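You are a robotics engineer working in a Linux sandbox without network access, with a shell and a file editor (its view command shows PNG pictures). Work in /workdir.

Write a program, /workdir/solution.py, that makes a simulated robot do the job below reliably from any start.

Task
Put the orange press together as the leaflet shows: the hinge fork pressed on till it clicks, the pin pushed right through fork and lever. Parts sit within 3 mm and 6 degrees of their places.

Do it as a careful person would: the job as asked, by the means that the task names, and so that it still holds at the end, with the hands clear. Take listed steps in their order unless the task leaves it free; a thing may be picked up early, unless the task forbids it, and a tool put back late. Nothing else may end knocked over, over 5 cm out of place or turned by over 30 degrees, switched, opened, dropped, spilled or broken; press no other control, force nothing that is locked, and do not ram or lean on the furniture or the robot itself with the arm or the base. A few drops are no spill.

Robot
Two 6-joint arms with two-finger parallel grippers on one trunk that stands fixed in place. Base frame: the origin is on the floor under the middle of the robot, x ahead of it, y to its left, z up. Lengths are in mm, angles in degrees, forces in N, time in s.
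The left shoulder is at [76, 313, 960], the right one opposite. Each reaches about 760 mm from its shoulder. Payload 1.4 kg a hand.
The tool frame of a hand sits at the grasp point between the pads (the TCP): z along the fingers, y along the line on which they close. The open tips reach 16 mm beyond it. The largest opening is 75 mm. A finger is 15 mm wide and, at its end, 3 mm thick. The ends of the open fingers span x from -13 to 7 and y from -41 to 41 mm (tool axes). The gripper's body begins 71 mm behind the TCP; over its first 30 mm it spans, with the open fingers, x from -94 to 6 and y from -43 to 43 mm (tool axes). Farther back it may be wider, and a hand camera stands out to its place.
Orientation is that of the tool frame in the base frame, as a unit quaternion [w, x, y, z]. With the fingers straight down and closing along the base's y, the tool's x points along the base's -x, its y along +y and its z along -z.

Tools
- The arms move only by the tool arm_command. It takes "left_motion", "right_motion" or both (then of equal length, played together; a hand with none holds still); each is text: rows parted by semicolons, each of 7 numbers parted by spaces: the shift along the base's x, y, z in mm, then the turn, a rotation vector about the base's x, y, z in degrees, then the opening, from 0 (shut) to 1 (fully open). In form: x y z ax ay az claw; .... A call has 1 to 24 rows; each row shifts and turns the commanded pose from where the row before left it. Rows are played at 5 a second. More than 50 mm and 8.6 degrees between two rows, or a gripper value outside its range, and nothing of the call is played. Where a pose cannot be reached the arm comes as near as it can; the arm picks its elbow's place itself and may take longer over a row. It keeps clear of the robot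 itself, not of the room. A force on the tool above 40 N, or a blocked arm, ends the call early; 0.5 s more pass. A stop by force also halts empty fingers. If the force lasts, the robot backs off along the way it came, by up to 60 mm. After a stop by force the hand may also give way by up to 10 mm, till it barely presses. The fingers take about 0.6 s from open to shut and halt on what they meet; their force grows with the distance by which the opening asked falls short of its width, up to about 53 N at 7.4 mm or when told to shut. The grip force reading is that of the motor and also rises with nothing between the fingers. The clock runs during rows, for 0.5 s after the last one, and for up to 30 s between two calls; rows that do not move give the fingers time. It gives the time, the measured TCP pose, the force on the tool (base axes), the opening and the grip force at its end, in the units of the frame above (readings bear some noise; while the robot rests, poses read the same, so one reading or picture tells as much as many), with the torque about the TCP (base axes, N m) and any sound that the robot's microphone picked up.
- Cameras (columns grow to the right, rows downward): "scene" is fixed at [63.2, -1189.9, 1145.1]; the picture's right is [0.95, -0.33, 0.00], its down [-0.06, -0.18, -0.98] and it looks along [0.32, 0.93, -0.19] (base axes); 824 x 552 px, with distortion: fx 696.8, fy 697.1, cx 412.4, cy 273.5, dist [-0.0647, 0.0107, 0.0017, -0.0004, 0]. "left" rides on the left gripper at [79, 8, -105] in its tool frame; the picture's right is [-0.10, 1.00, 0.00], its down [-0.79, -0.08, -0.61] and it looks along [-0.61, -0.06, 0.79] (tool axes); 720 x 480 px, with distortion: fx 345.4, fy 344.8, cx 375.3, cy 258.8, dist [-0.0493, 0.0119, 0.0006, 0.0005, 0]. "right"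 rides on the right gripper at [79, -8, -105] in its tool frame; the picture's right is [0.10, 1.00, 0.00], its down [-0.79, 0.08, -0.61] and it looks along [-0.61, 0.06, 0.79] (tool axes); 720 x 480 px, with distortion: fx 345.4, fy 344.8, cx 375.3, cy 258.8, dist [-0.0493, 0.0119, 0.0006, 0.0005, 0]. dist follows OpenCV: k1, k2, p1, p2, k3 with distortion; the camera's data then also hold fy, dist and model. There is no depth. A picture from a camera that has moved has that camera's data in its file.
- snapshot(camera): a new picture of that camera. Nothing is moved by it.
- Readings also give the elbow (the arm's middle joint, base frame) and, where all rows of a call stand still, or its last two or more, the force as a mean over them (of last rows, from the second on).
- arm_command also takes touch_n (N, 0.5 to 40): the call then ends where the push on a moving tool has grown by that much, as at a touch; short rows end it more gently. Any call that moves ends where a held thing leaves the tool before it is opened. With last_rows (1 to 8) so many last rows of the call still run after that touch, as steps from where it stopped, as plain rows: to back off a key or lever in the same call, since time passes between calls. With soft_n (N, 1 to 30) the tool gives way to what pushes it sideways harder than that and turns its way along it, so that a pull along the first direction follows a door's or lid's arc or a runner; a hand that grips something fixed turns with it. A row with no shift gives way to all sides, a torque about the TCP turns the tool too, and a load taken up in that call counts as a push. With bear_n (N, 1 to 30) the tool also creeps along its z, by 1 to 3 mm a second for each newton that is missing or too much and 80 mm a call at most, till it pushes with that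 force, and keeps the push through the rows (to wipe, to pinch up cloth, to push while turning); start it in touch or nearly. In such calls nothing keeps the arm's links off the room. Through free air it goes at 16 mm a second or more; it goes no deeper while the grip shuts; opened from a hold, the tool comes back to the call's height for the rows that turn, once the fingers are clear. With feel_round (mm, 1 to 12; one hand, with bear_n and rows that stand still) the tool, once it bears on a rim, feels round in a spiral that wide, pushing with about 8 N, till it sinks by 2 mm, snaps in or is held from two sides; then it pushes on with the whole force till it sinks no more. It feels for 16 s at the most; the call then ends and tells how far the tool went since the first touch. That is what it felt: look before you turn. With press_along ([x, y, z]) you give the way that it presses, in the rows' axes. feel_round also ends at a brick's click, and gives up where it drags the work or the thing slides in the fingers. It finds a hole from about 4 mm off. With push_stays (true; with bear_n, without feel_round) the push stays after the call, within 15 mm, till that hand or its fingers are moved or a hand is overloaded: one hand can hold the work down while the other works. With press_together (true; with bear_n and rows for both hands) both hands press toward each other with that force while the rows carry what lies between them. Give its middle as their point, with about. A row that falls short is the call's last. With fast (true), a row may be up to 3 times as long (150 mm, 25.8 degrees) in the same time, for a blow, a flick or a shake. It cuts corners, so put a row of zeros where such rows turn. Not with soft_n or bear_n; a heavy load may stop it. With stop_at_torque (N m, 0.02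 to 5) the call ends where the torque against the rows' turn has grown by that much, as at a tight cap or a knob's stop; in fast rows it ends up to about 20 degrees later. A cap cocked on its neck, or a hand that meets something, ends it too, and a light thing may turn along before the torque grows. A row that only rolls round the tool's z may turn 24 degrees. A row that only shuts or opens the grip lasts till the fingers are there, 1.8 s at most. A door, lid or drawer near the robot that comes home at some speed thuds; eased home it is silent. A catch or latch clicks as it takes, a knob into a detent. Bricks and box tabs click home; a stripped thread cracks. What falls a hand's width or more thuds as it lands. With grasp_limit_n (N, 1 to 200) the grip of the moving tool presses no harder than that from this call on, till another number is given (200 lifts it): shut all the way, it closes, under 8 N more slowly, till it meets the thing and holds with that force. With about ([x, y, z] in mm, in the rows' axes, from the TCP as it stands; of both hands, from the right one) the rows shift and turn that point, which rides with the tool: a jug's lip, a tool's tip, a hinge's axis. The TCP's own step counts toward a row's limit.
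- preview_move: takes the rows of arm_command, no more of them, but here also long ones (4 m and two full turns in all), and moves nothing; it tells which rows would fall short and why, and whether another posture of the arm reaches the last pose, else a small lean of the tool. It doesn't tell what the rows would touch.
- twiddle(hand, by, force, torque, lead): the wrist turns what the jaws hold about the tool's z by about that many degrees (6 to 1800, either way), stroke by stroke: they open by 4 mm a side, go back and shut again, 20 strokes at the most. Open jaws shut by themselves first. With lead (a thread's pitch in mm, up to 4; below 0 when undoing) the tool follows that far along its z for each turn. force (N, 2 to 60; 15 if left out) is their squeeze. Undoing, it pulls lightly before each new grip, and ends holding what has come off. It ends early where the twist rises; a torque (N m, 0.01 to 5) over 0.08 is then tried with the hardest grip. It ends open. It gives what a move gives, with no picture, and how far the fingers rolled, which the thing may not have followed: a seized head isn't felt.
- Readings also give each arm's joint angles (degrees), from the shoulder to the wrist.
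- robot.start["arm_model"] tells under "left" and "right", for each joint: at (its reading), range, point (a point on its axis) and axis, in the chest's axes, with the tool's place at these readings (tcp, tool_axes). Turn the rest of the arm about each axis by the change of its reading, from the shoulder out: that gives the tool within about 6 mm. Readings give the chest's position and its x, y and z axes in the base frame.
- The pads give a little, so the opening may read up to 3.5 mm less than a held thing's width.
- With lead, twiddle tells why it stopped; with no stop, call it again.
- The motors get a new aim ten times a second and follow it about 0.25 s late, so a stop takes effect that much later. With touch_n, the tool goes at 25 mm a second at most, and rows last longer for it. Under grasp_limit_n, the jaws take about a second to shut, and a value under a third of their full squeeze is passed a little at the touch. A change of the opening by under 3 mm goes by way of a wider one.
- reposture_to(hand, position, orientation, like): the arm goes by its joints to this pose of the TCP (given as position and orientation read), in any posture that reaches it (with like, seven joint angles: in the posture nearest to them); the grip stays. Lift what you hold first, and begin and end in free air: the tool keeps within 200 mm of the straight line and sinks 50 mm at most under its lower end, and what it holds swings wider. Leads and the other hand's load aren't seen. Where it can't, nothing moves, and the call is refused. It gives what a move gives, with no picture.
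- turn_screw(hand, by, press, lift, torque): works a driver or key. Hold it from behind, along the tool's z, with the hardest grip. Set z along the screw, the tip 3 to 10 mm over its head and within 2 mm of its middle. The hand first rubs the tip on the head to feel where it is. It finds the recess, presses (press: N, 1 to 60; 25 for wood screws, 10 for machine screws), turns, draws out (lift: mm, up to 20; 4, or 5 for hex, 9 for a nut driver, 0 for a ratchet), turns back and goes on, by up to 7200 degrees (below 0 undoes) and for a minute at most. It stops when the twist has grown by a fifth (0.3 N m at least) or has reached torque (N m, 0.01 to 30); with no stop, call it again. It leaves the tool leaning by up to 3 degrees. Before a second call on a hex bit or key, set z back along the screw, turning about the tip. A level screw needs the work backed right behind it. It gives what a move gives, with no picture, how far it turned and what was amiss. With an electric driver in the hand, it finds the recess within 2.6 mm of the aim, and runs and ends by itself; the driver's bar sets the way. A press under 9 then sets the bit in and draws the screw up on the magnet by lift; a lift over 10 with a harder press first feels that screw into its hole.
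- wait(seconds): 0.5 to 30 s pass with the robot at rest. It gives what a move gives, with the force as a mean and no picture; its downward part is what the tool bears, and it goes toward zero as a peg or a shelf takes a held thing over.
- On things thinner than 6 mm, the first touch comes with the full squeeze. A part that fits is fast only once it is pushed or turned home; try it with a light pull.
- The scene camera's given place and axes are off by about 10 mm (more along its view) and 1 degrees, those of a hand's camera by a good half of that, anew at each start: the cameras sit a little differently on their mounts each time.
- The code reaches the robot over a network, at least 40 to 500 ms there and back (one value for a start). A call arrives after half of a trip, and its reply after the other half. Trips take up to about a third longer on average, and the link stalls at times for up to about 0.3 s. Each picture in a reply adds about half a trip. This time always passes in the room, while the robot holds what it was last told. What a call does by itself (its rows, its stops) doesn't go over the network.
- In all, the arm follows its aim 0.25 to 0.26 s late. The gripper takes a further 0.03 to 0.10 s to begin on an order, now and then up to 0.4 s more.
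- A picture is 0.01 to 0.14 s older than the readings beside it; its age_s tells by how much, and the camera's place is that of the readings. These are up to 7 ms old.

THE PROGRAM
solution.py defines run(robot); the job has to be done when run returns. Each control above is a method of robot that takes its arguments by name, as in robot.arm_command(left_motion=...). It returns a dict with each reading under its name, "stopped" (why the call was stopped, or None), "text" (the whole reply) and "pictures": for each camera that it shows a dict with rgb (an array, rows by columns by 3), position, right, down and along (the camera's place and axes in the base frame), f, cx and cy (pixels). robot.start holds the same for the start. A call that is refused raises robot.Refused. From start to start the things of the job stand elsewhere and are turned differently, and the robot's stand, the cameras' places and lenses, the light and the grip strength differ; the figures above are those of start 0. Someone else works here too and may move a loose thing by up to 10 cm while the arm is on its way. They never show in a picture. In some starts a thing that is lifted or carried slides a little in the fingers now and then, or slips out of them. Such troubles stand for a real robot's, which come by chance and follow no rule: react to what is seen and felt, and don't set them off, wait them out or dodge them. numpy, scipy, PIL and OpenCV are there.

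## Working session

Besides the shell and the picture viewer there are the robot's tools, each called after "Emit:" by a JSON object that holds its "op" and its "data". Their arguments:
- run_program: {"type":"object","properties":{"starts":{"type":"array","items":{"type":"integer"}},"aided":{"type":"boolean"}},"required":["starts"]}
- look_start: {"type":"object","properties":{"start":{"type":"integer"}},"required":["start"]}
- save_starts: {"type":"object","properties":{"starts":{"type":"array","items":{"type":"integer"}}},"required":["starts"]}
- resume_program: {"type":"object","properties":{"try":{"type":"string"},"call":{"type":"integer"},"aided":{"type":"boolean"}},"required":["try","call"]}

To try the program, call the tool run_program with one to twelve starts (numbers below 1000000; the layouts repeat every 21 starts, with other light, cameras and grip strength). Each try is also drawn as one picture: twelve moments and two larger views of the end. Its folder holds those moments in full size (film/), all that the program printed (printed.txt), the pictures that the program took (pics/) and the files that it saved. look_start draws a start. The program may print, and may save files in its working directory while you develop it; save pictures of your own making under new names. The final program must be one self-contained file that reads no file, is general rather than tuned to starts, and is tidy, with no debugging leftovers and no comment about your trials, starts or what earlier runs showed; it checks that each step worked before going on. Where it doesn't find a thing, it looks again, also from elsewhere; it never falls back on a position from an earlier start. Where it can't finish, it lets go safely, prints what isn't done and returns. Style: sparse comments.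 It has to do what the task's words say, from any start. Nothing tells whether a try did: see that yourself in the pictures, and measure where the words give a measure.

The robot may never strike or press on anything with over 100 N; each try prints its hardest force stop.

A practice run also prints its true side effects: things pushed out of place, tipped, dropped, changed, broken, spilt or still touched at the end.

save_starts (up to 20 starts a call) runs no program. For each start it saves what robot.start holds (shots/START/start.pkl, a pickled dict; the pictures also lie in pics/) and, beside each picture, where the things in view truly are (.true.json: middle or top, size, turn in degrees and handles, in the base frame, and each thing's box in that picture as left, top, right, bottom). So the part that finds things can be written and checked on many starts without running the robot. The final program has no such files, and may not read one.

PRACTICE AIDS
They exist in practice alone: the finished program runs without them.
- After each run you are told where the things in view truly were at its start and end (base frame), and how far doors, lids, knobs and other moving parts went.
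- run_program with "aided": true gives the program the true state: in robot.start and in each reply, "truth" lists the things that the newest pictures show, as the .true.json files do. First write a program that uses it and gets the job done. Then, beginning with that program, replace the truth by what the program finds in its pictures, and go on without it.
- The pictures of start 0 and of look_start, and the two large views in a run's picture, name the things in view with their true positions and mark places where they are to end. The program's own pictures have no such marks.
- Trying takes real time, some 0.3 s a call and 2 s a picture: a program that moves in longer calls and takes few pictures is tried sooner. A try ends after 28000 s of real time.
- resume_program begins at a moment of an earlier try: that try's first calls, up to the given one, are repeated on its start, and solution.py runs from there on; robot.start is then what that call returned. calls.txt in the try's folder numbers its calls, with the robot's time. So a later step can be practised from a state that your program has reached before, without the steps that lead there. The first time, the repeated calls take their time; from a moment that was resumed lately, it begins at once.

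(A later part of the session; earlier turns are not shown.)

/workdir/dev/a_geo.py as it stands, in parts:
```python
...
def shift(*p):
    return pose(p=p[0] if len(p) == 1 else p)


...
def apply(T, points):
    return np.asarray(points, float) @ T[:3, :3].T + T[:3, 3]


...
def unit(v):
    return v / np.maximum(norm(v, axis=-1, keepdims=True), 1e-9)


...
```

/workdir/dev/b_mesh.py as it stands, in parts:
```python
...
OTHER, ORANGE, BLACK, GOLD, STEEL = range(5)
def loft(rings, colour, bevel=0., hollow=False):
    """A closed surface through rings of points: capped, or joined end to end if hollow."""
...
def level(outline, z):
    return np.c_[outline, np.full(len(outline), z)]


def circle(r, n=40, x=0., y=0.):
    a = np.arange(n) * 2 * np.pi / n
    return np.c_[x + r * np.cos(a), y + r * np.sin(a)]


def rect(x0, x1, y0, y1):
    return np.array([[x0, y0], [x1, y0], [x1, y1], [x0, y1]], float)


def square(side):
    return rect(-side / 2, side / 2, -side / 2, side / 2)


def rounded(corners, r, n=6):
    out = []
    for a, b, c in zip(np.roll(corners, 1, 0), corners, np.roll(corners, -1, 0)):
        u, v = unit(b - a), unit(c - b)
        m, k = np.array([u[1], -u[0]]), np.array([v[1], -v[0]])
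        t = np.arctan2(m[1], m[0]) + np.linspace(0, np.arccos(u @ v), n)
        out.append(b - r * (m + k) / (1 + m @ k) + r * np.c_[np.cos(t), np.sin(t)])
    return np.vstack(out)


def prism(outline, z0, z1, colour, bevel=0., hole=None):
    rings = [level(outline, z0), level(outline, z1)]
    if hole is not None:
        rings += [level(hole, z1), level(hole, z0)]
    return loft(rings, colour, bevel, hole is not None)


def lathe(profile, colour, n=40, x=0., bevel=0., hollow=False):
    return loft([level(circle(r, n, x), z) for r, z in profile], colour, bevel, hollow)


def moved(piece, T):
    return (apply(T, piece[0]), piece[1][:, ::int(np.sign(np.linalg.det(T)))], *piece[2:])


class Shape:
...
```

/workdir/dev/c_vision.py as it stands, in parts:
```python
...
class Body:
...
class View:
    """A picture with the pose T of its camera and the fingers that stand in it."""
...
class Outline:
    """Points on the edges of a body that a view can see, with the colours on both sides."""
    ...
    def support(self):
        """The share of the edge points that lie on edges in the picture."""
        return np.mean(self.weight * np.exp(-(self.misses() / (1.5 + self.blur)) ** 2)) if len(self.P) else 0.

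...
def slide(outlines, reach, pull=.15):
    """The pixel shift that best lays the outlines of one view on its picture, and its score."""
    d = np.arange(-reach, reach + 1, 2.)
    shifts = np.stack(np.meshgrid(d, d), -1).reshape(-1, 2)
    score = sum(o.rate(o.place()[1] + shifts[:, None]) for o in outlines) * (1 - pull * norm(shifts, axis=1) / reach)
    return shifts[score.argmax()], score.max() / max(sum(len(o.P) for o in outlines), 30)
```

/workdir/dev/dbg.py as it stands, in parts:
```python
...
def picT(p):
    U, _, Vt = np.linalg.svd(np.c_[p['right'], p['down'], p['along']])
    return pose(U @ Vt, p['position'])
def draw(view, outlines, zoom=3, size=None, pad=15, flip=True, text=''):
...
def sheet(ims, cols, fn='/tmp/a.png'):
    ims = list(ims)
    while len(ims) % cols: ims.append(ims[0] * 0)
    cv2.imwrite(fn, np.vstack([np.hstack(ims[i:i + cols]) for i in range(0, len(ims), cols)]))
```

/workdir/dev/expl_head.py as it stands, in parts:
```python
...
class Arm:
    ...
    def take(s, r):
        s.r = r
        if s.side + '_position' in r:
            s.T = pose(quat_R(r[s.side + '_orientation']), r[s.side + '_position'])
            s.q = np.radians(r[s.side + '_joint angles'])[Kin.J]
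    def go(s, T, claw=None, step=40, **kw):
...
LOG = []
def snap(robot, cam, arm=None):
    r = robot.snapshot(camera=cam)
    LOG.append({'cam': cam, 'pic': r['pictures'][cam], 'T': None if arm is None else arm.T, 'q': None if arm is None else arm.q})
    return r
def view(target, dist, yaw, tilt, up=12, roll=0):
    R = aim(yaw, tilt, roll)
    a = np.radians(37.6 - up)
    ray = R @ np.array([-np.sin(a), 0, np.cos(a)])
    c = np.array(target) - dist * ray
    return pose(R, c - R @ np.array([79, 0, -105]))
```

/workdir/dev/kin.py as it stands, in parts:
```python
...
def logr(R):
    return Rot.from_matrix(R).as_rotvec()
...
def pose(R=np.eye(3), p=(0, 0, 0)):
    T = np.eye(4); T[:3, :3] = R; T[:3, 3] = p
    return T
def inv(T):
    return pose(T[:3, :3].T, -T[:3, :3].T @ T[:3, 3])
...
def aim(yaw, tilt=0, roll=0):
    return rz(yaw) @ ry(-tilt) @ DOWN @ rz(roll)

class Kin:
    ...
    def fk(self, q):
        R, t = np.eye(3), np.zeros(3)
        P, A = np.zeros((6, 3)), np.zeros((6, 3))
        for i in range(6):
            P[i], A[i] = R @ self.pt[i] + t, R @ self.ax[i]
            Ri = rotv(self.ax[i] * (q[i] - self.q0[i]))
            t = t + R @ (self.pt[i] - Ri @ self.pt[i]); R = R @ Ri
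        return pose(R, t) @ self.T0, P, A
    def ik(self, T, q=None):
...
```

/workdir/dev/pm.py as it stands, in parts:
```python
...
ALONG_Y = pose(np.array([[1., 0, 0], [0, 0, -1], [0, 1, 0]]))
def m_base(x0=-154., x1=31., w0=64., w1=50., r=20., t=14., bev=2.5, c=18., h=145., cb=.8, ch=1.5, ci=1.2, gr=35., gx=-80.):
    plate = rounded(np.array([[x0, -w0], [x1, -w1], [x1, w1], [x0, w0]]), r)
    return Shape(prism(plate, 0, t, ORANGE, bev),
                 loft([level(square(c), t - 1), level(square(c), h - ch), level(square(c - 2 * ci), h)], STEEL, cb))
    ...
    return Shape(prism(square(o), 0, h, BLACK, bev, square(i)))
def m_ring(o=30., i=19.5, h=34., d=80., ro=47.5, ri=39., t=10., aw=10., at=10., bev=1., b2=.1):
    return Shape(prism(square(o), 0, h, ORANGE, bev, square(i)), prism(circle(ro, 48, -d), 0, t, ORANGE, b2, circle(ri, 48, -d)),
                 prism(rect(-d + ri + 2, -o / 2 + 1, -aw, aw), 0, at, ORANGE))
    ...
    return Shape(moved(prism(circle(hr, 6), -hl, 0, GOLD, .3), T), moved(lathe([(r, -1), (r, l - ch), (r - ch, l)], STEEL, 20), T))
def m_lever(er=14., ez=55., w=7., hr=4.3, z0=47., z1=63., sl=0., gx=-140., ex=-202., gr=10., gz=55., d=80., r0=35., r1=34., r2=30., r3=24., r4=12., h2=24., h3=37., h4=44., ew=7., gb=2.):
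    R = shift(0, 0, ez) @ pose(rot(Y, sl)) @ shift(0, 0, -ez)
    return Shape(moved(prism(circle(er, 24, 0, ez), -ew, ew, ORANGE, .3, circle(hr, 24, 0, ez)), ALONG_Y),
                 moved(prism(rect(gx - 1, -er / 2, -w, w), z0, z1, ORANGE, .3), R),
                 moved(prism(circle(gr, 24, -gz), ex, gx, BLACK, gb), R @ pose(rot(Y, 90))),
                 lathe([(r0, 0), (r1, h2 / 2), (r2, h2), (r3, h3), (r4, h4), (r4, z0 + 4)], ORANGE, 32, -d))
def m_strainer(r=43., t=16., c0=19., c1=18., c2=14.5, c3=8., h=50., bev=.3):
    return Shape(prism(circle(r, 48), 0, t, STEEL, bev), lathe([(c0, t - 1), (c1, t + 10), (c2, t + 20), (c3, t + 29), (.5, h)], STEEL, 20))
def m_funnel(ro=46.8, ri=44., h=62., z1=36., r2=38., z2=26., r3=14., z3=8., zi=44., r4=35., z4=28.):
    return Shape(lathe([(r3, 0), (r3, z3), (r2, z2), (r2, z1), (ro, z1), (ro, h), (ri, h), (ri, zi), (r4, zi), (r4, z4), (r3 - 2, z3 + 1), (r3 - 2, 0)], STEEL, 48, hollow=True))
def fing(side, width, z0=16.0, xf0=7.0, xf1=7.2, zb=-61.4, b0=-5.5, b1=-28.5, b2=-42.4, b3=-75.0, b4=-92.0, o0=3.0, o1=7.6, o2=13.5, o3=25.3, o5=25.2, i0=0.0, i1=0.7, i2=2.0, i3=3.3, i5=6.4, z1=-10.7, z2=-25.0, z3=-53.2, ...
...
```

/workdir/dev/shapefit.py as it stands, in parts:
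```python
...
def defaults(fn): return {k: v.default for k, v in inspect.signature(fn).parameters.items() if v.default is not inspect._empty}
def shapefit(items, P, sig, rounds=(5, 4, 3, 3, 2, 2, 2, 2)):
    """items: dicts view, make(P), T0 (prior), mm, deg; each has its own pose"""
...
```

View /tmp/a.png

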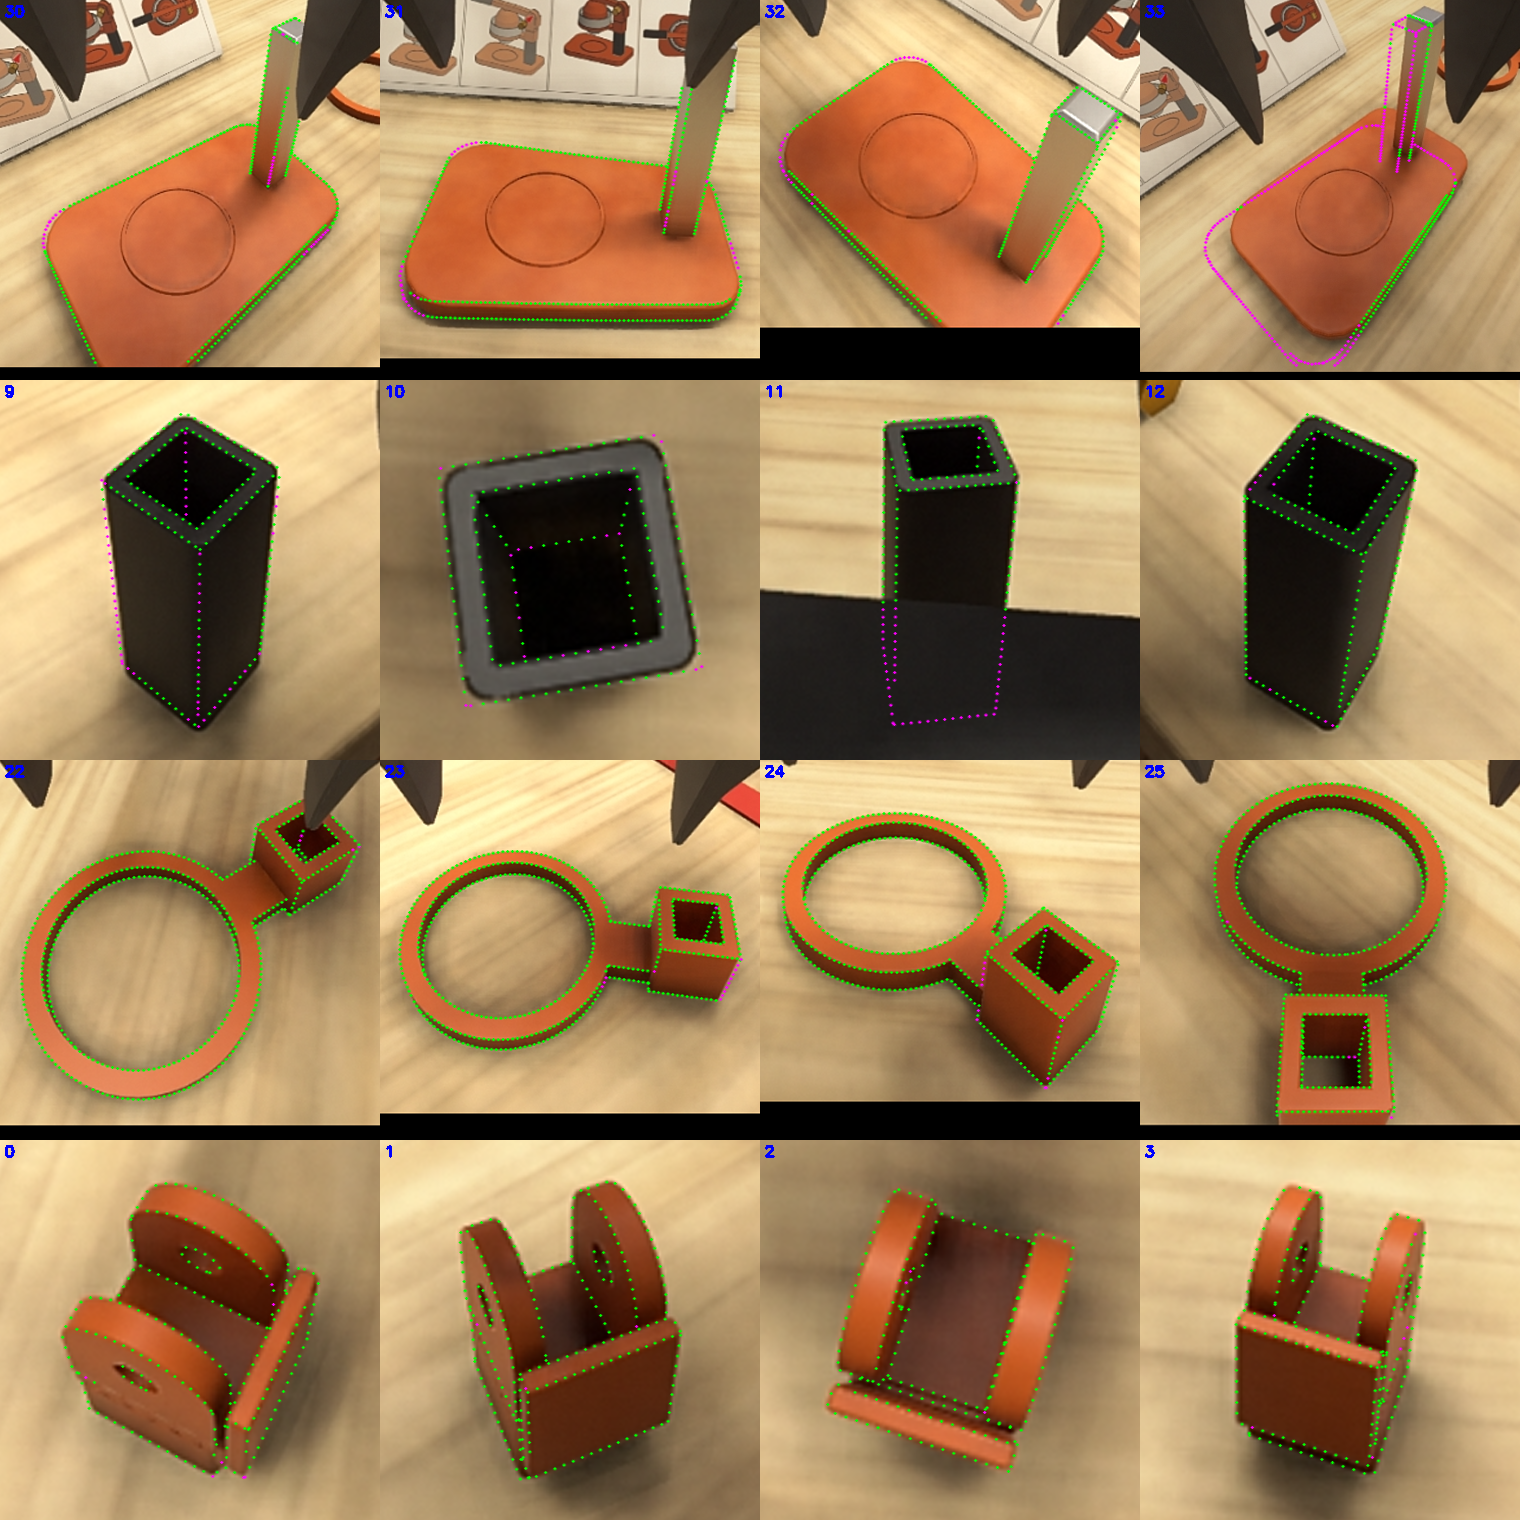

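View /tmp/b.png

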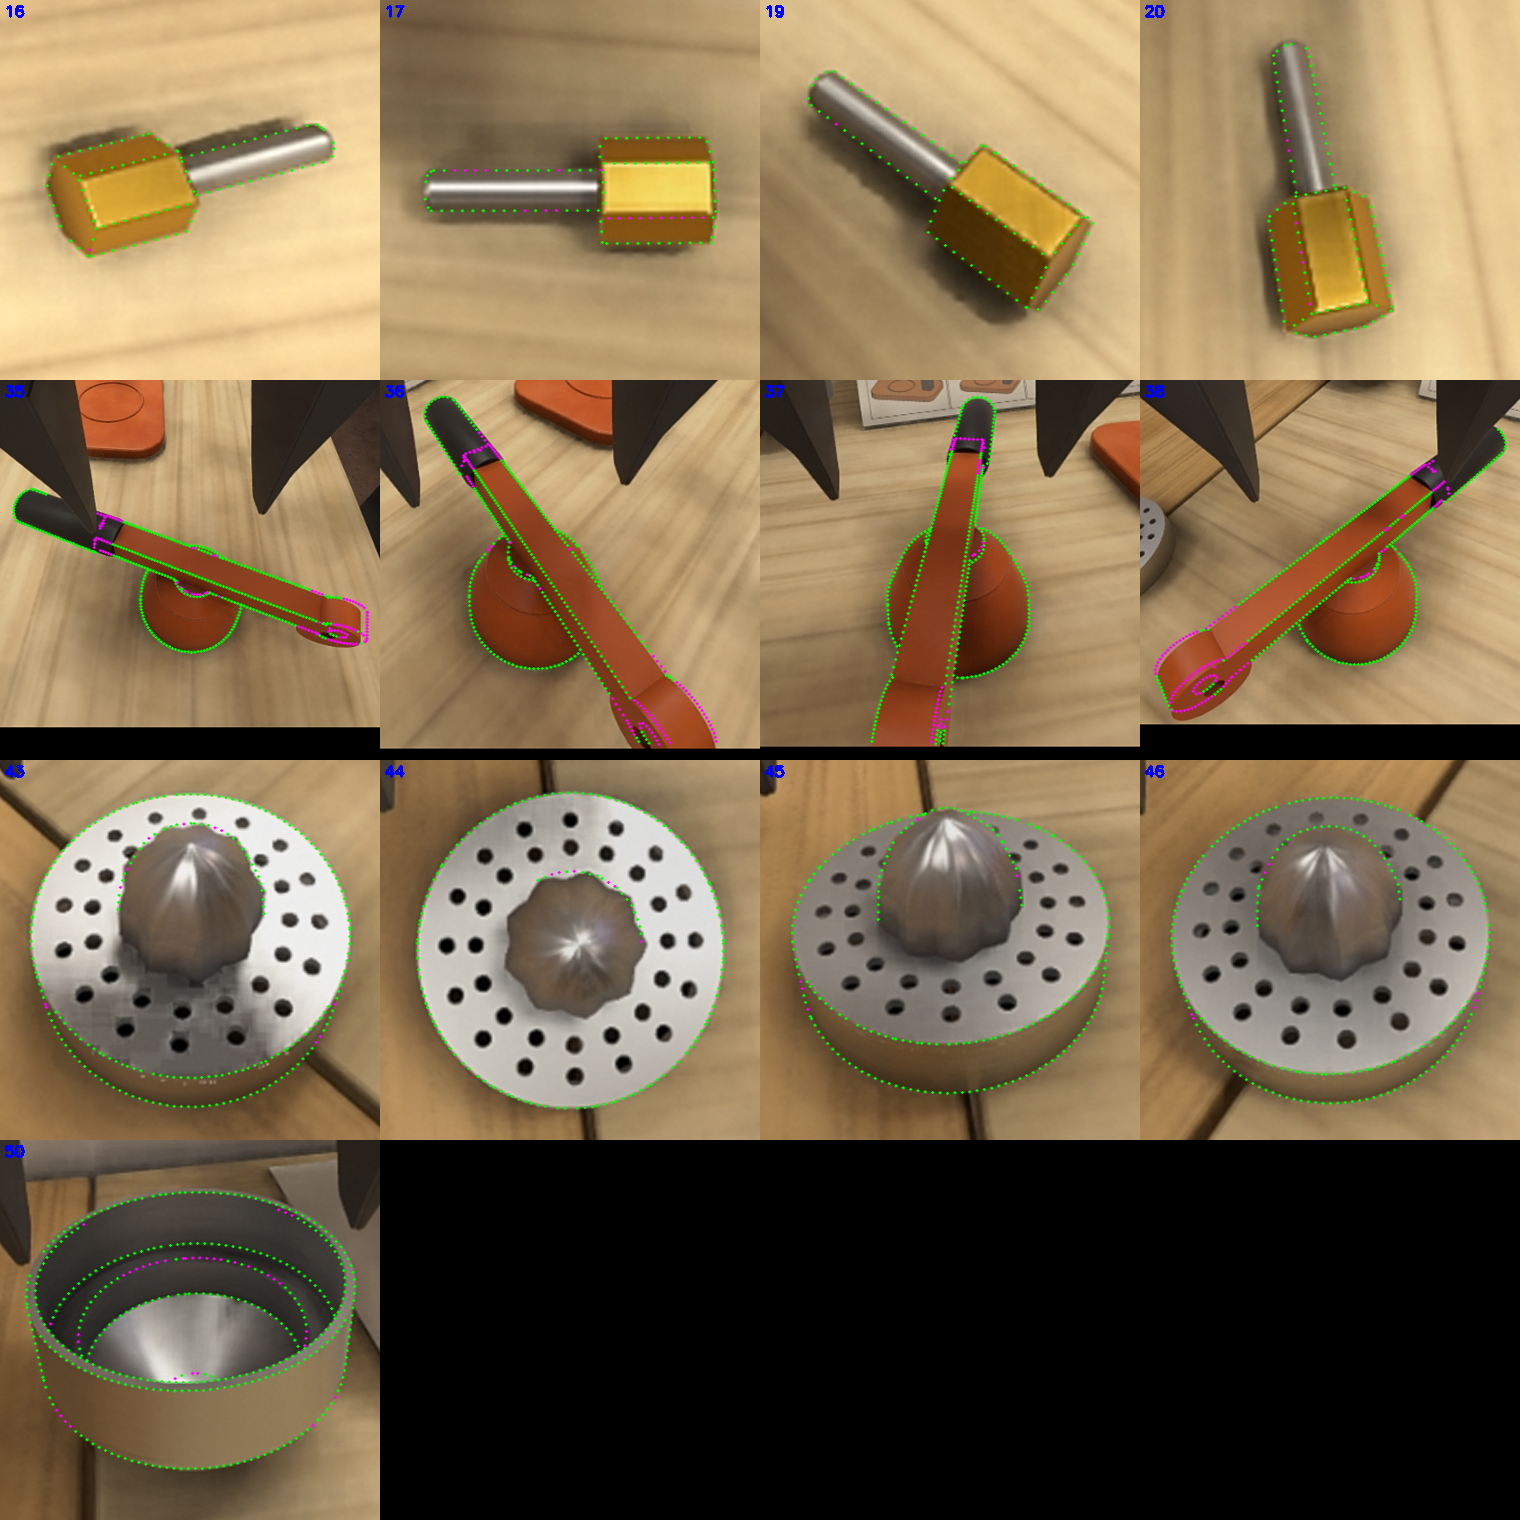

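```bash
cd /workdir/dev
cat > e4.py <<'E'
PARTS = dict(funnel=(511, 321, 771), lever=(362, 117, 774), base=(465, -48, 800))
def aimc(yaw, tilt, roll): return aim(yaw, tilt, roll)
def plan(start):
    rng = np.random.default_rng(1); out = []
    for side, n, cnt in (('right', 'base', 16), ('left', 'base', 14), ('left', 'lever', 6), ('left', 'funnel', 7)):
        K = Kin(start, side); c = np.array(PARTS[n], float); got = []
        while len(got) < cnt:
            yaw, tilt, roll = rng.uniform(-110, 110), rng.uniform(-15, 55), rng.uniform(-30, 30)
            if n != 'base': tilt = rng.uniform(0, 50)
            dist = rng.uniform(*{'base': (250, 380), 'lever': (220, 260), 'funnel': (180, 230)}[n])
            T = view(c, dist, yaw, tilt, up=rng.uniform(13, 19), roll=roll)
            pts = np.array([[0, 40, 16], [0, -40, 16], [-94, 43, -71], [-94, -43, -71], [95, 0, -90]]) @ T[:3, :3].T + T[:3, 3]
            if pts[:, 2].min() < 835: continue
            if n == 'base' and T[2, 3] < 880: continue
            if (np.linalg.norm(pts[:, :2] - [465, -110], axis=1) < 100).any() and pts[:, 2].min() < 915: continue
            if (pts[:, 0] - (pts[:, 2] - 740) * .45 > 580)[np.abs(pts[:, 1] - 75) < 240].any(): continue
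            if pts[:, 0].min() < 185: continue
            q = K.ik(T)
            if q is not None and (q - K.lim[:, 0]).min() > .15 and (K.lim[:, 1] - q).min() > .15 and q[2] > .5 and abs(q[0]) < 1.3:
                got.append((yaw, side, n, q))
        out += [g[1:] for g in sorted(got, key=lambda g: g[0])]
    return out
def goq(a, q):
    q0 = a.kin.ik(a.cmd, a.q); n = int(np.abs(q - q0).max() / .06) + 2
    Ts = [a.kin.fk(q0 + (q - q0) * t)[0] for t in np.linspace(0, 1, n + 1)]
    lift = max(0, 935 - min(T[2, 3] for T in Ts))
    for T, t in zip(Ts, np.linspace(0, 1, n + 1)): T[2, 3] += lift * min(1, 4 * t, 4 * (1 - t)) * (n > 6)
    Ts[0] = a.cmd
    rows = [' '.join('%.3f' % v for v in [*(B[:3, 3] - A[:3, 3]), *np.degrees(logr(B[:3, :3] @ A[:3, :3].T)), 1]) for A, B in zip(Ts, Ts[1:])]
    for k in range(0, len(rows), 24):
        a.take(a.robot.arm_command(**{a.side + '_motion': ';'.join(rows[k:k + 24])}, fast=True))
    a.cmd = Ts[-1]; a.take(a.robot.wait(seconds=.5))
    e = a.T[:3, 3] - a.cmd[:3, 3]; print(a.side, e, a.r['stopped'])
    if np.linalg.norm(e) > 10: a.cmd = a.T.copy()
def run(robot):
    A = {s: Arm(robot, s) for s in ('left', 'right')}
    A['left'].go(pose(aim(0), [280, 450, 960]))
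    last = 'right'
    for side, n, q in plan(robot.start):
        a = A[side]
        if side != last:
            goq(A[last], A[last].kin.ik(pose(aim(0), [280, -450, 960]))); last = side
        goq(a, q)
        snap(robot, side, a); LOG[-1]['name'] = n
    pickle.dump(LOG, open('log.pkl', 'wb'))
E
cat kin.py expl_head.py e4.py > ../solution.py; cd ..; timeout 100 python3 -c "
from solution import *
P=plan(pickle.load(open('shots/3/start.pkl','rb')))
print(len(P))"
```

```text
43
```

Emit:
{"op": "run_program", "data": {"starts": [3]}}

```text
start 3: the program ran to its end; ended at 200 s after 135 calls; force stops 0; side effects: none; picture: runs/007_start3/film.png
truly, at the start (base frame, mm): column sleeve middle [259.0, -310.0, 777.0], turned -25.0 degrees; ring bracket middle [516.0, -273.0, 757.0], turned 62.0 degrees; juice funnel middle [511.0, 321.0, 771.0], turned 84.0 degrees; cone strainer middle [303.0, 331.0, 765.0], turned 103.0 degrees; press lever middle [362.0, 117.0, 774.0], turned -177.0 degrees; hinge pin middle [299.0, -136.0, 749.0], turned -93.0 degrees; hinge fork middle [336.0, -272.0, 768.0], turned -142.0 degrees; orange press base middle [465.0, -48.0, 812.0], turned -90.0 degrees; clay griddle middle [340.0, -530.0, 755.0], turned -70.0 degrees; orange press leaflet middle [694.0, 75.0, 873.0], turned -90.0 degrees; pot frame middle [525.0, -510.0, 750.0], turned -90.0 degrees
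truly, at the end (base frame, mm): column sleeve middle [259.0, -310.0, 777.0], turned -25.0 degrees; ring bracket middle [516.0, -273.0, 757.0], turned 62.0 degrees; juice funnel middle [511.0, 321.0, 771.0], turned 84.0 degrees; cone strainer middle [303.0, 331.0, 765.0], turned 103.0 degrees; press lever middle [315.0, 97.0, 774.0], turned 178.0 degrees; hinge pin middle [299.0, -136.0, 749.0], turned -93.0 degrees; hinge fork middle [336.0, -272.0, 768.0], turned -142.0 degrees; clay griddle middle [340.0, -530.0, 755.0], turned -70.0 degrees; orange press leaflet middle [694.0, 75.0, 873.0], turned -90.0 degrees; pot frame middle [525.0, -510.0, 750.0], turned -90.0 degrees; brazier base middle [391.0, -735.0, 799.0], turned -90.0 degrees; orange press base middle [465.0, -48.0, 812.0], turned -90.0 degrees
left t 2.4 cmd [280. 450. 960.] err [-0.1 -0.3 -1.1] [0.6 0.3 0. ] F [-0.3, -1.3, -1.3] w 74.9 None []
right [-2.4  0.7  0. ] None
right [ 0.2 -1.3 -1.9] None
right [-0.5  0.5  0.7] None
right [-1.5 -0.6 -0.1] None
right [-0.3  0.5  0.8] None
right [ 0.1  0.2 -0.6] None
right [ 0.3 -1.4  1. ] None
right [ 0.5  0.4 -0.8] None
right [-1.3 -0.5  0.4] None
right [-0.5 -0.5 -0.9] None
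right [-0.6  0.1  0.5] None
right [ 0.1 -1.1 -1.6] None
right [-0.6 -0.4 -1.2] None
right [-1.9 -0.7  0.3] None
right [-1.1 -0.2 -0.5] None
right [-0.5  0.7 -0.1] None
right [-0.6  0.3 -0.8] None
left [-0.2 -0.5  1.3] None
left [ 0.   0.3 -2.9] None
left [0.1 1.2 1.3] None
left [ 0.1 -1.1 -1.4] None
left [ 0.3  1.1 -0.3] None
left [-0.3  0.   1.1] None
left [-0.6  1.1  0.2] None
left [-1.   0.7  1.1] None
left [-0.4 -0.8  1.4] None
left [-0.4 -0.6  1.6] None
left [-1.5  0.1  1.1] None
left [ 0.5 -0.6  1.4] None
left [ 0.1 -0.4  2.1] None
left [ 0.4 -0.2 -2.5] None
left [-0.2  0.6  0.1] None
left [0.1 0.2 0.8] None
left [-0.   0.8  0.9] None
left [-0.5  0.6  0.4] None
left [ 0.2  1.  -0.5] None
left [-1.  -0.1  1.8] None
left [0.  0.2 1.7] None
left [ 7.7  2.  47.1] None
left [ 5.7  8.4 77.4] None
left [15.5  3.6 -2.9] None
left [ 0.3 -0.6  3.2] None
left [-0.5 -0.  -1. ] None
left [ 0.8 -0.6  2.7] None
```

```bash
cd /workdir/dev && python3 - <<'E'
s=open('b_mesh.py').read()
s=s.replace('''def rounded(corners, r, n=6):
    out = []
    for a, b, c in zip(np.roll(corners, 1, 0), corners, np.roll(corners, -1, 0)):''','''def rounded(corners, radii, n=6):
    out = []
    for a, b, c, r in zip(np.roll(corners, 1, 0), corners, np.roll(corners, -1, 0), radii):''')
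open('b_mesh.py','w').write(s)
s=open('pm.py').read()
a=s.index('def m_base'); b=s.index('def m_ring')
s=s[:a]+'''def m_base(x0=-154., x1=31., w0=65., w1=49.7, r0=25., r1=20., t=15., bev=3.5, c=18., h=145., cb=.8, ch=1.3, ci=.9):
    plate = rounded(np.array([[x0, -w0], [x1, -w1], [x1, w1], [x0, w0]]), (r0, r1, r1, r0))
    return Shape(prism(plate, 0, t, ORANGE, bev),
                 loft([level(square(c), t), level(square(c), h - ch), level(square(c - 2 * ci), h)], STEEL, cb))
def m_sleeve(o=27., i=19.2, h=74., bev=.3, r=3.):
    return Shape(prism(rounded(square(o), [r] * 4, 4), 0, h, BLACK, bev, rounded(square(i), [.2] * 4, 4)))
'''+s[b:]
a=s.index('def m_lever'); b=s.index('def m_strainer')
s=s[:a]+'''def m_lever(er=14.5, ez=45., w=7.9, hr=4.4, z0=-8., z1=8., sl=4., gx=-132., ex=-201., gr=11.5, d=79.5, r0=35., r1=34., r2=29., r3=23., r4=13., h2=26., h3=36., h4=42., gb=2., gz=0.):
    R = shift(0, 0, ez) @ pose(rot(Y, sl))
    return Shape(moved(prism(circle(er, 24, 0, ez), -w, w, ORANGE, .3, circle(hr, 24, 0, ez)), ALONG_Y),
                 moved(prism(rect(gx - 1, -er / 2, -w, w), z0, z1, ORANGE, .3), R),
                 moved(prism(circle(gr, 24, -gz), ex, gx, BLACK, gb), R @ pose(rot(Y, 90))),
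                 lathe([(r0, 0), (r1, h2 / 2), (r2, h2), (r3, h3), (r4, h4), (r4, ez + 2)], ORANGE, 32, -d))
'''+s[b:]
s=s.replace("def m_strainer(r=43., t=16., c0=19., c1=18., c2=14.5, c3=8.,","def m_strainer(r=43., t=19., c0=19.9, c1=18.8, c2=15., c3=7.,").replace("(c0, t - 1), (c1, t + 10), (c2, t + 20), (c3, t + 29)","(c0, t), (c1, t + 9), (c2, t + 18), (c3, t + 26.5)")
s=s.replace("ri=44., h=62., z1=36., r2=38., z2=26., r3=14., z3=8., zi=44., r4=35., z4=28.","ri=44., h=62., z1=35., r2=38., z2=24., r3=14., z3=7., zi=41.6, r4=35., z4=25.5")
open('pm.py','w').write(s)
E
cat > partfit2.py <<'E'
exec(open('/workdir/dev/shapefit.py').read())
RUN={1:pickle.load(open('/workdir/runs/005_start1/log.pkl','rb')),3:pickle.load(open('/workdir/runs/007_start3/log.pkl','rb'))}
_,FT=pickle.load(open('/tmp/fing2.pkl','rb'))
TRUE={1:dict(sleeve=(254,-203,14),ring=(468,-287,-135),funnel=(622,306,6),strainer=(316,342,-29),lever=(388,176,162),pin=(279,-75,5),fork=(265,-349,167),base=(465,-48,-90)),
 3:dict(sleeve=(259,-310,-25),ring=(516,-273,62),funnel=(511,321,84),strainer=(303,331,103),lever=(315,97,178),pin=(299,-136,-93),fork=(336,-272,-142),base=(465,-48,-90))}
MK={n:globals()['m_'+n] for n in TRUE[1]}
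def mkview(st,l):
    p=l['pic']; nom=inv(l['T'])@picT(p); cam=inv(FT[2+2*st+(l['cam']=='right')])@nom
    v=View(p,l['T']@cam,white=np.array([1,.92,.85]),hand=Body(fing(l['cam'],75.),inv(cam))); v.cam=cam
    return v
def truepose(st,n,s=None):
    s=s or MK[n](); x,y,a=TRUE[st][n]
    return pose(rot(Z,a),[x,y,740])@shift(-s.middle[0],-s.middle[1],0)
def grab(v,b):
    T0=b.T.copy(); best=None; s=b.shape
    for sc in (0,-.05,.05):
      for ro in (0,-4,4):
        c=apply(T0,s.middle); ray=c-v.T[:3,3]
        b.T=shift(c+sc*ray)@pose(rot(unit(ray),ro))@shift(-c)@T0
        o=Outline(v,b,step=6)
        if len(o.P)<20: continue
        d,score=slide([o],44)
        c=apply(inv(v.T),apply(b.T,s.middle))
        if best is None or score>best[0]: best=score,shift(v.T[:3,:2]@(d*c[2]/v.f))@b.T
    if best is None: b.T=T0; return 0
    b.T=best[1]
    (o,),_=fit([v],[b],[b],[Tie(b,15,4,T=T0)],reaches=(10,8,5,5,3))
    v.__dict__.pop('ridges'); v.__dict__.pop('masks',0)
    return o.support()
def items_for(n):
    out=[]; s=MK[n]()
    for st in RUN:
      for i,l in enumerate(RUN[st]):
        if l['name']!=n or (st==1 and i in (8,29,42,18,11)): continue
        v=mkview(st,l); b=Body(s,truepose(st,n)); T0=b.T.copy()
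        sup=grab(v,b)
        if sup>.5: out.append(dict(view=v,make=lambda P:MK[n](**P),T0=T0,mm=15,deg=4,body=b,i=(st,i)))
        else: print('skip',st,i,sup)
    return out
if __name__=='__main__':
    SIG=dict(base={'*':3,'x1':1,'x0':1,'h':0,'cb':.3,'ci':.5,'ch':.5,'bev':1},sleeve={'*':1,'h':0,'bev':0},ring={'*':1,'ro':0,'b2':0,'bev':.4},
      lever={'*':3,'er':1,'hr':.5,'w':.5,'gb':.5,'d':0,'h2':0,'h3':1},strainer={'*':2,'h':0,'bev':0,'r':.3},funnel={'*':2,'h':0,'ro':0})
    for n in sys.argv[1:]:
        print(n); it=items_for(n)
        P=shapefit(it,defaults(MK[n]),SIG[n]); s=MK[n](**P); print('size',np.ptp(s.V,axis=0))
        pickle.dump((P,[(x['i'],x['body'].T,x['view'].T,x['view'].cam) for x in it]),open(f'/tmp/fit_{n}.pkl','wb'))
        sheet([draw(x['view'],[x['o']],size=380,text=str(x['i'])) for x in it],4,f'/tmp/{n}.png')
E
time python3 partfit2.py base sleeve lever funnel; python3 -c "
import cv2,numpy as np
cv2.imwrite('/tmp/a.png',np.vstack([cv2.imread('/tmp/lever.png')[380:1140],cv2.imread('/tmp/funnel.png')]))"
```

```text
base
x0=-158.77(0.19), x1=30.62(0.08), w0=66.46(0.10), w1=51.10(0.08), r0=30.18(0.17), r1=20.64(0.21), t=12.15(0.15), bev=2.27(0.22), c=18.38(0.09), cb=0.41(0.17), ch=1.77(0.28), ci=1.32(0.09)
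support [0.88 0.95 0.9  0.91 0.97 0.77 0.86 0.86 0.84 0.79 0.86 0.87 0.89 0.93 0.9  0.88 0.94 0.94 0.91 0.9  0.85 0.74 0.61 0.78 0.85 0.7  0.88 0.91 0.86 0.95 0.91 0.94 0.94
 0.93 0.92]
size [189.39 127.63 145.  ]
sleeve
o=26.90(0.35), i=19.43(0.26), r=2.92(0.20)
support [0.76 0.81 0.92 0.89 0.83 0.91]
size [26.9 26.9 74. ]
lever
skip 3 30 0.4357281846614215
skip 3 31 0.3777360144158433
er=16.31(0.07), ez=43.16(0.37), w=8.02(0.02), hr=4.02(0.12), z0=-1.77(0.15), z1=13.67(0.14), sl=3.19(0.18), gx=-129.29(0.22), ex=-196.42(0.39), gr=11.71(0.04), r0=35.63(0.08), r1=34.76(0.08), r2=29.14(0.23), r3=24.47(0.33), r4=13.43(0.08), h3=36.41(0.58), h4=44.93(0.41), gb=2.42(0.41), gz=4.41(0.23)
support [0.88 0.86 0.84 0.85 0.88 0.85 0.85 0.9  0.88 0.85 0.85]
size [212.82  71.26  70.19]
funnel
ri=44.03(0.03), z1=34.60(0.15), r2=38.00(2.00), z2=24.00(2.00), r3=13.57(0.15), z3=4.19(0.53), zi=37.77(0.13), r4=35.99(0.05), z4=23.02(0.18)
support [0.79 0.75 0.74 0.74 0.74 0.73 0.75 0.76]
size [93.6 93.6 62. ]
real	0m55.649s
user	1m15.315s
sys	0m3.843s
```

View /tmp/a.png

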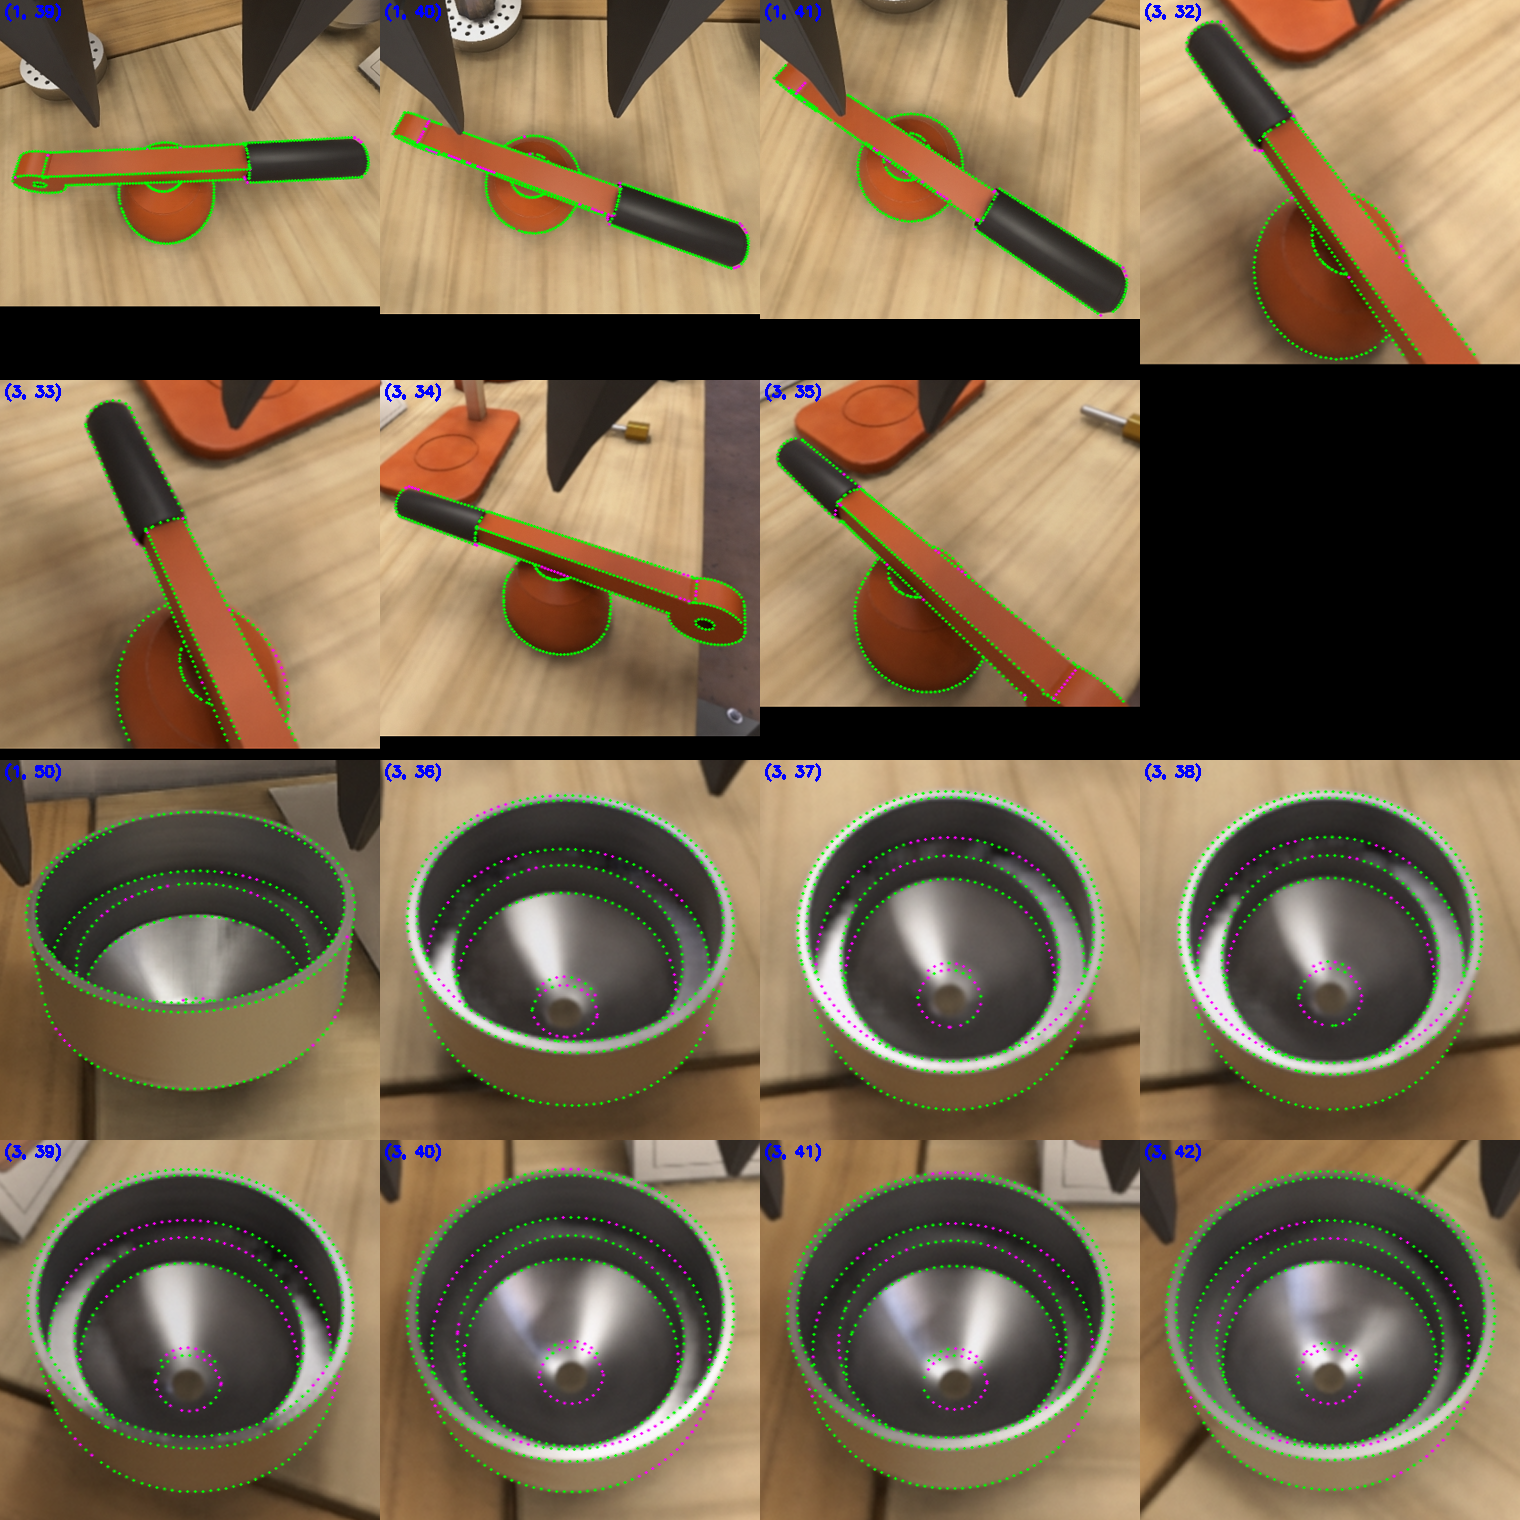

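```bash
cd /workdir/dev && python3 - <<'E'
s=open('pm.py').read()
s=s.replace("x0=-154., x1=31., w0=65., w1=49.7, r0=25., r1=20., t=15., bev=3.5, c=18., h=145., cb=.8, ch=1.3, ci=.9","x0=-155., x1=30., w0=65., w1=50., r0=29.5, r1=20., t=15., bev=2.3, c=18., h=145., cb=.4, ch=1.7, ci=1.3, z0=3.").replace("prism(plate, 0, t, ORANGE, bev)","prism(plate, z0, t, ORANGE, bev)")
s=s.replace("er=14.5, ez=45., w=7.9, hr=4.4, z0=-8., z1=8., sl=4., gx=-132., ex=-201., gr=11.5, d=79.5, r0=35., r1=34., r2=29., r3=23., r4=13., h2=26., h3=36., h4=42., gb=2., gz=0.","er=16.2, ez=42.9, w=8., hr=4.1, z0=-1.8, z1=13.6, sl=3.2, gx=-128.5, ex=-195.5, gr=11.6, d=79., r0=35.4, r1=34.5, r2=29., r3=24.3, r4=13.3, h2=26., h3=36.2, h4=44.6, gb=2.4, gz=4.4")
open('pm.py','w').write(s)
E
cat > /tmp/t.py <<'E'
exec(open('/workdir/dev/partfit2.py').read().split("if __name__")[0])
it=items_for('base')
P=shapefit(it,defaults(m_base),{'*':1,'x1':0,'x0':0,'h':0,'z0':2})
out=[]
for x in it:
    st,i=x['i']; l=RUN[st][i]; v=x['view']; b=x['body']
    (o,),cov=fit([v],[b],[b],[Tie(b,50,10)],reaches=(2,2))
    B=truepose(st,'base'); C=B@inv(b.T)@v.T   # true camera
    out.append((st,l['cam'],l['T'],l['q'],C@inv(v.cam),v.cam,o.support()))
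pickle.dump(out,open('/tmp/kin.pkl','wb'))
for st,c,T,q,Tt,cam,sup in out:
    d=gap(T,Tt); print(st,c[0],np.degrees(q).round(),d[:3].round(1),np.degrees(d[3:]).round(1),np.degrees(T[:3,:3].T@d[3:]).round(1),'%.2f'%sup)
E
python3 /tmp/t.py
```

```text
w0=64.91(0.08), w1=49.94(0.06), r0=29.46(0.15), r1=20.27(0.18), t=15.51(0.16), bev=2.19(0.20), c=17.86(0.10), cb=0.20(0.19), ch=1.88(0.31), ci=1.23(0.09), z0=3.67(0.16)
support [0.88 0.95 0.89 0.91 0.97 0.75 0.86 0.86 0.84 0.78 0.86 0.86 0.9  0.93 0.89 0.88 0.94 0.94 0.91 0.91 0.86 0.87 0.61 0.84 0.85 0.91 0.89 0.91 0.86 0.95 0.9  0.95 0.94
 0.92 0.92]
1 r [ 36.  48.  49.  81. 102.  75.] [-0.3  4.6  1.1] [ 0.3 -2.8 -1. ] [-1.8 -2.   1.4] 0.88
1 r [ 40.  22.  93.  46. 106.  37.] [-2.1  5.7  4.7] [ 0.7 -2.4 -1. ] [-0.2 -2.4  1.2] 0.95
1 r [32. 36. 69. 63. 89. -8.] [-0.8  6.3  3.1] [-0.  -2.4 -1.1] [ 1.7 -1.8  0.7] 0.89
1 l [41. 56. 33. 78. 90.  1.] [ -3.4  14.2 -11.5] [ 3.4  4.3 -1.7] [0.5 5.5 1.6] 0.91
1 l [ 49.  39.  67.  58. 109.  47.] [ 3.  12.3 -6. ] [ 3.1  3.3 -1.8] [-2.1  3.2  3. ] 0.97
3 r [36. 39. 62. 72. 98. 45.] [1.1 1.4 1.9] [-1.  -1.9  0.8] [ 0.5 -2.  -0.9] 0.75
3 r [ 36.  24.  85.  53. 101.  48.] [1.1 1.1 3.2] [-1.1 -1.7  0.4] [ 0.5 -1.9 -0.8] 0.86
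3 r [34. 30. 62. 76. 94. 38.] [-0.3  2.8  1.8] [-1.1 -2.2  0.8] [ 0.7 -2.2 -1.1] 0.86
3 r [ 42.  -7. 138.   8. 106.  31.] [-0.4  1.1  6.1] [-1.1 -1.7 -0.3] [ 1.1 -1.5 -0.9] 0.84
3 r [31. 22. 75. 68. 89. 19.] [0.6 2.5 2.8] [-1.1 -2.   0.8] [ 1.2 -1.6 -1.3] 0.79
3 r [ 21. -19. 138.  22.  78. -34.] [-0.5  0.8  5.4] [-1.1 -1.9 -0. ] [ 1.8 -0.2 -1.3] 0.87
3 r [ 29.  20.  92.  47.  82. -32.] [0.5 0.6 4.2] [-1.  -2.   0.3] [ 2.  -0.1 -1.2] 0.86
3 r [ 20.   1. 107.  48.  77. -41.] [-0.   1.6  4.6] [-1.2 -2.   0.5] [ 1.9  0.1 -1.5] 0.89
3 r [ 22.  16.  81.  70.  81. -49.] [0.6 1.1 3.9] [-1.  -2.   0.5] [ 2.   0.2 -1.1] 0.93
3 r [ 20.   9.  95.  58.  77. -44.] [0.2 1.7 4.3] [-1.2 -2.   0.7] [ 1.9  0.2 -1.5] 0.90
3 r [ 29.  34.  63.  74.  85. -19.] [1.2 1.4 3.3] [-0.9 -2.   0.7] [ 1.9 -0.6 -1. ] 0.88
3 r [ 19.   6. 102.  50.  74. -10.] [0.4 1.1 3.4] [-1.3 -2.   0.4] [ 1.8 -0.8 -1.5] 0.94
3 r [  8.   1. 110.  51.  64. -32.] [ 0.1 -0.1  2.3] [-1.3 -2.   0.6] [ 1.7 -0.3 -1.7] 0.94
3 r [ 11.   9. 101.  52.  66. -61.] [ 0.5 -0.9  3.7] [-1.2 -1.9  0.4] [ 1.7  0.6 -1.5] 0.91
3 r [  6.   6. 112.  41.  55. -31.] [0.1 0.2 2.2] [-1.4 -2.   0.4] [ 1.7 -0.1 -1.8] 0.91
3 r [  5.   8. 103.  52.  56. -83.] [-0.1  0.8  3. ] [-1.3 -1.9  0.4] [ 1.2  1.1 -1.6] 0.86
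3 l [ 30.  36.  63.  68.  73. -53.] [ 1.8 -6.   3.7] [ 0.6 -3.6 -2.6] [-2.4  0.2  3.7] 0.88
3 l [ 12.  10. 121.  21.  49. -30.] [ 1.6 -0.6  2. ] [ 1.  -4.6 -2.3] [-1.2 -0.8  5. ] 0.61
3 l [ 33.  22.  87.  48.  77. -28.] [ 0.4 -5.6  5.7] [ 1.3 -3.6 -2. ] [-2.4 -0.5  3.5] 0.84
3 l [ 28.   3. 113.  32.  73. -25.] [-0.9 -3.5  5.3] [ 1.2 -4.  -2.1] [-2.  -1.1  4. ] 0.84
3 l [ 34.   5. 106.  39.  83. -39.] [-0.7 -4.3  6.6] [ 1.1 -3.6 -2. ] [-2.4 -0.5  3.5] 0.92
3 l [ 37.   7. 114.  24.  85.  14.] [-0.8 -2.6  5. ] [ 1.3 -3.5 -1.8] [-1.  -2.   3.5] 0.89
3 l [ 38.   7. 125.   6.  86.  -2.] [-1.4 -2.3  6.9] [ 1.5 -3.6 -1.6] [-1.5 -1.6  3.6] 0.91
3 l [ 42.  12. 108.  27.  94.  22.] [-1.5 -3.7  7.7] [ 1.7 -2.7 -1.8] [-1.1 -1.6  3.2] 0.86
3 l [ 53. -19. 152.  -2. 107.  -4.] [-4.1 -2.5  8.9] [ 1.6 -3.2 -1.3] [-1.4 -1.6  3.2] 0.95
3 l [ 50.  -3. 133.   5. 104.  31.] [-4.4 -2.8  6.3] [ 1.6 -3.2 -1.8] [-0.1 -2.1  3.4] 0.90
3 l [ 50.  25.  82.  50. 105.  32.] [-2.5 -5.7  3. ] [ 1.  -2.6 -2.6] [-0.3 -2.3  3. ] 0.94
3 l [ 62.  16. 112.  22. 127.  67.] [-4.7 -2.6  4.2] [ 1.6 -2.3 -1.9] [ 0.9 -1.9  2.6] 0.94
3 l [ 47.  51.  39.  78. 105.  48.] [-2.  -7.1  1.4] [ 0.8 -2.3 -2.9] [ 0.3 -2.3  2.9] 0.93
3 l [ 55.  42.  55.  72. 114.  53.] [-2.3 -6.9  1.5] [ 1.  -2.  -2.6] [ 0.3 -2.2  2.6] 0.92
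```

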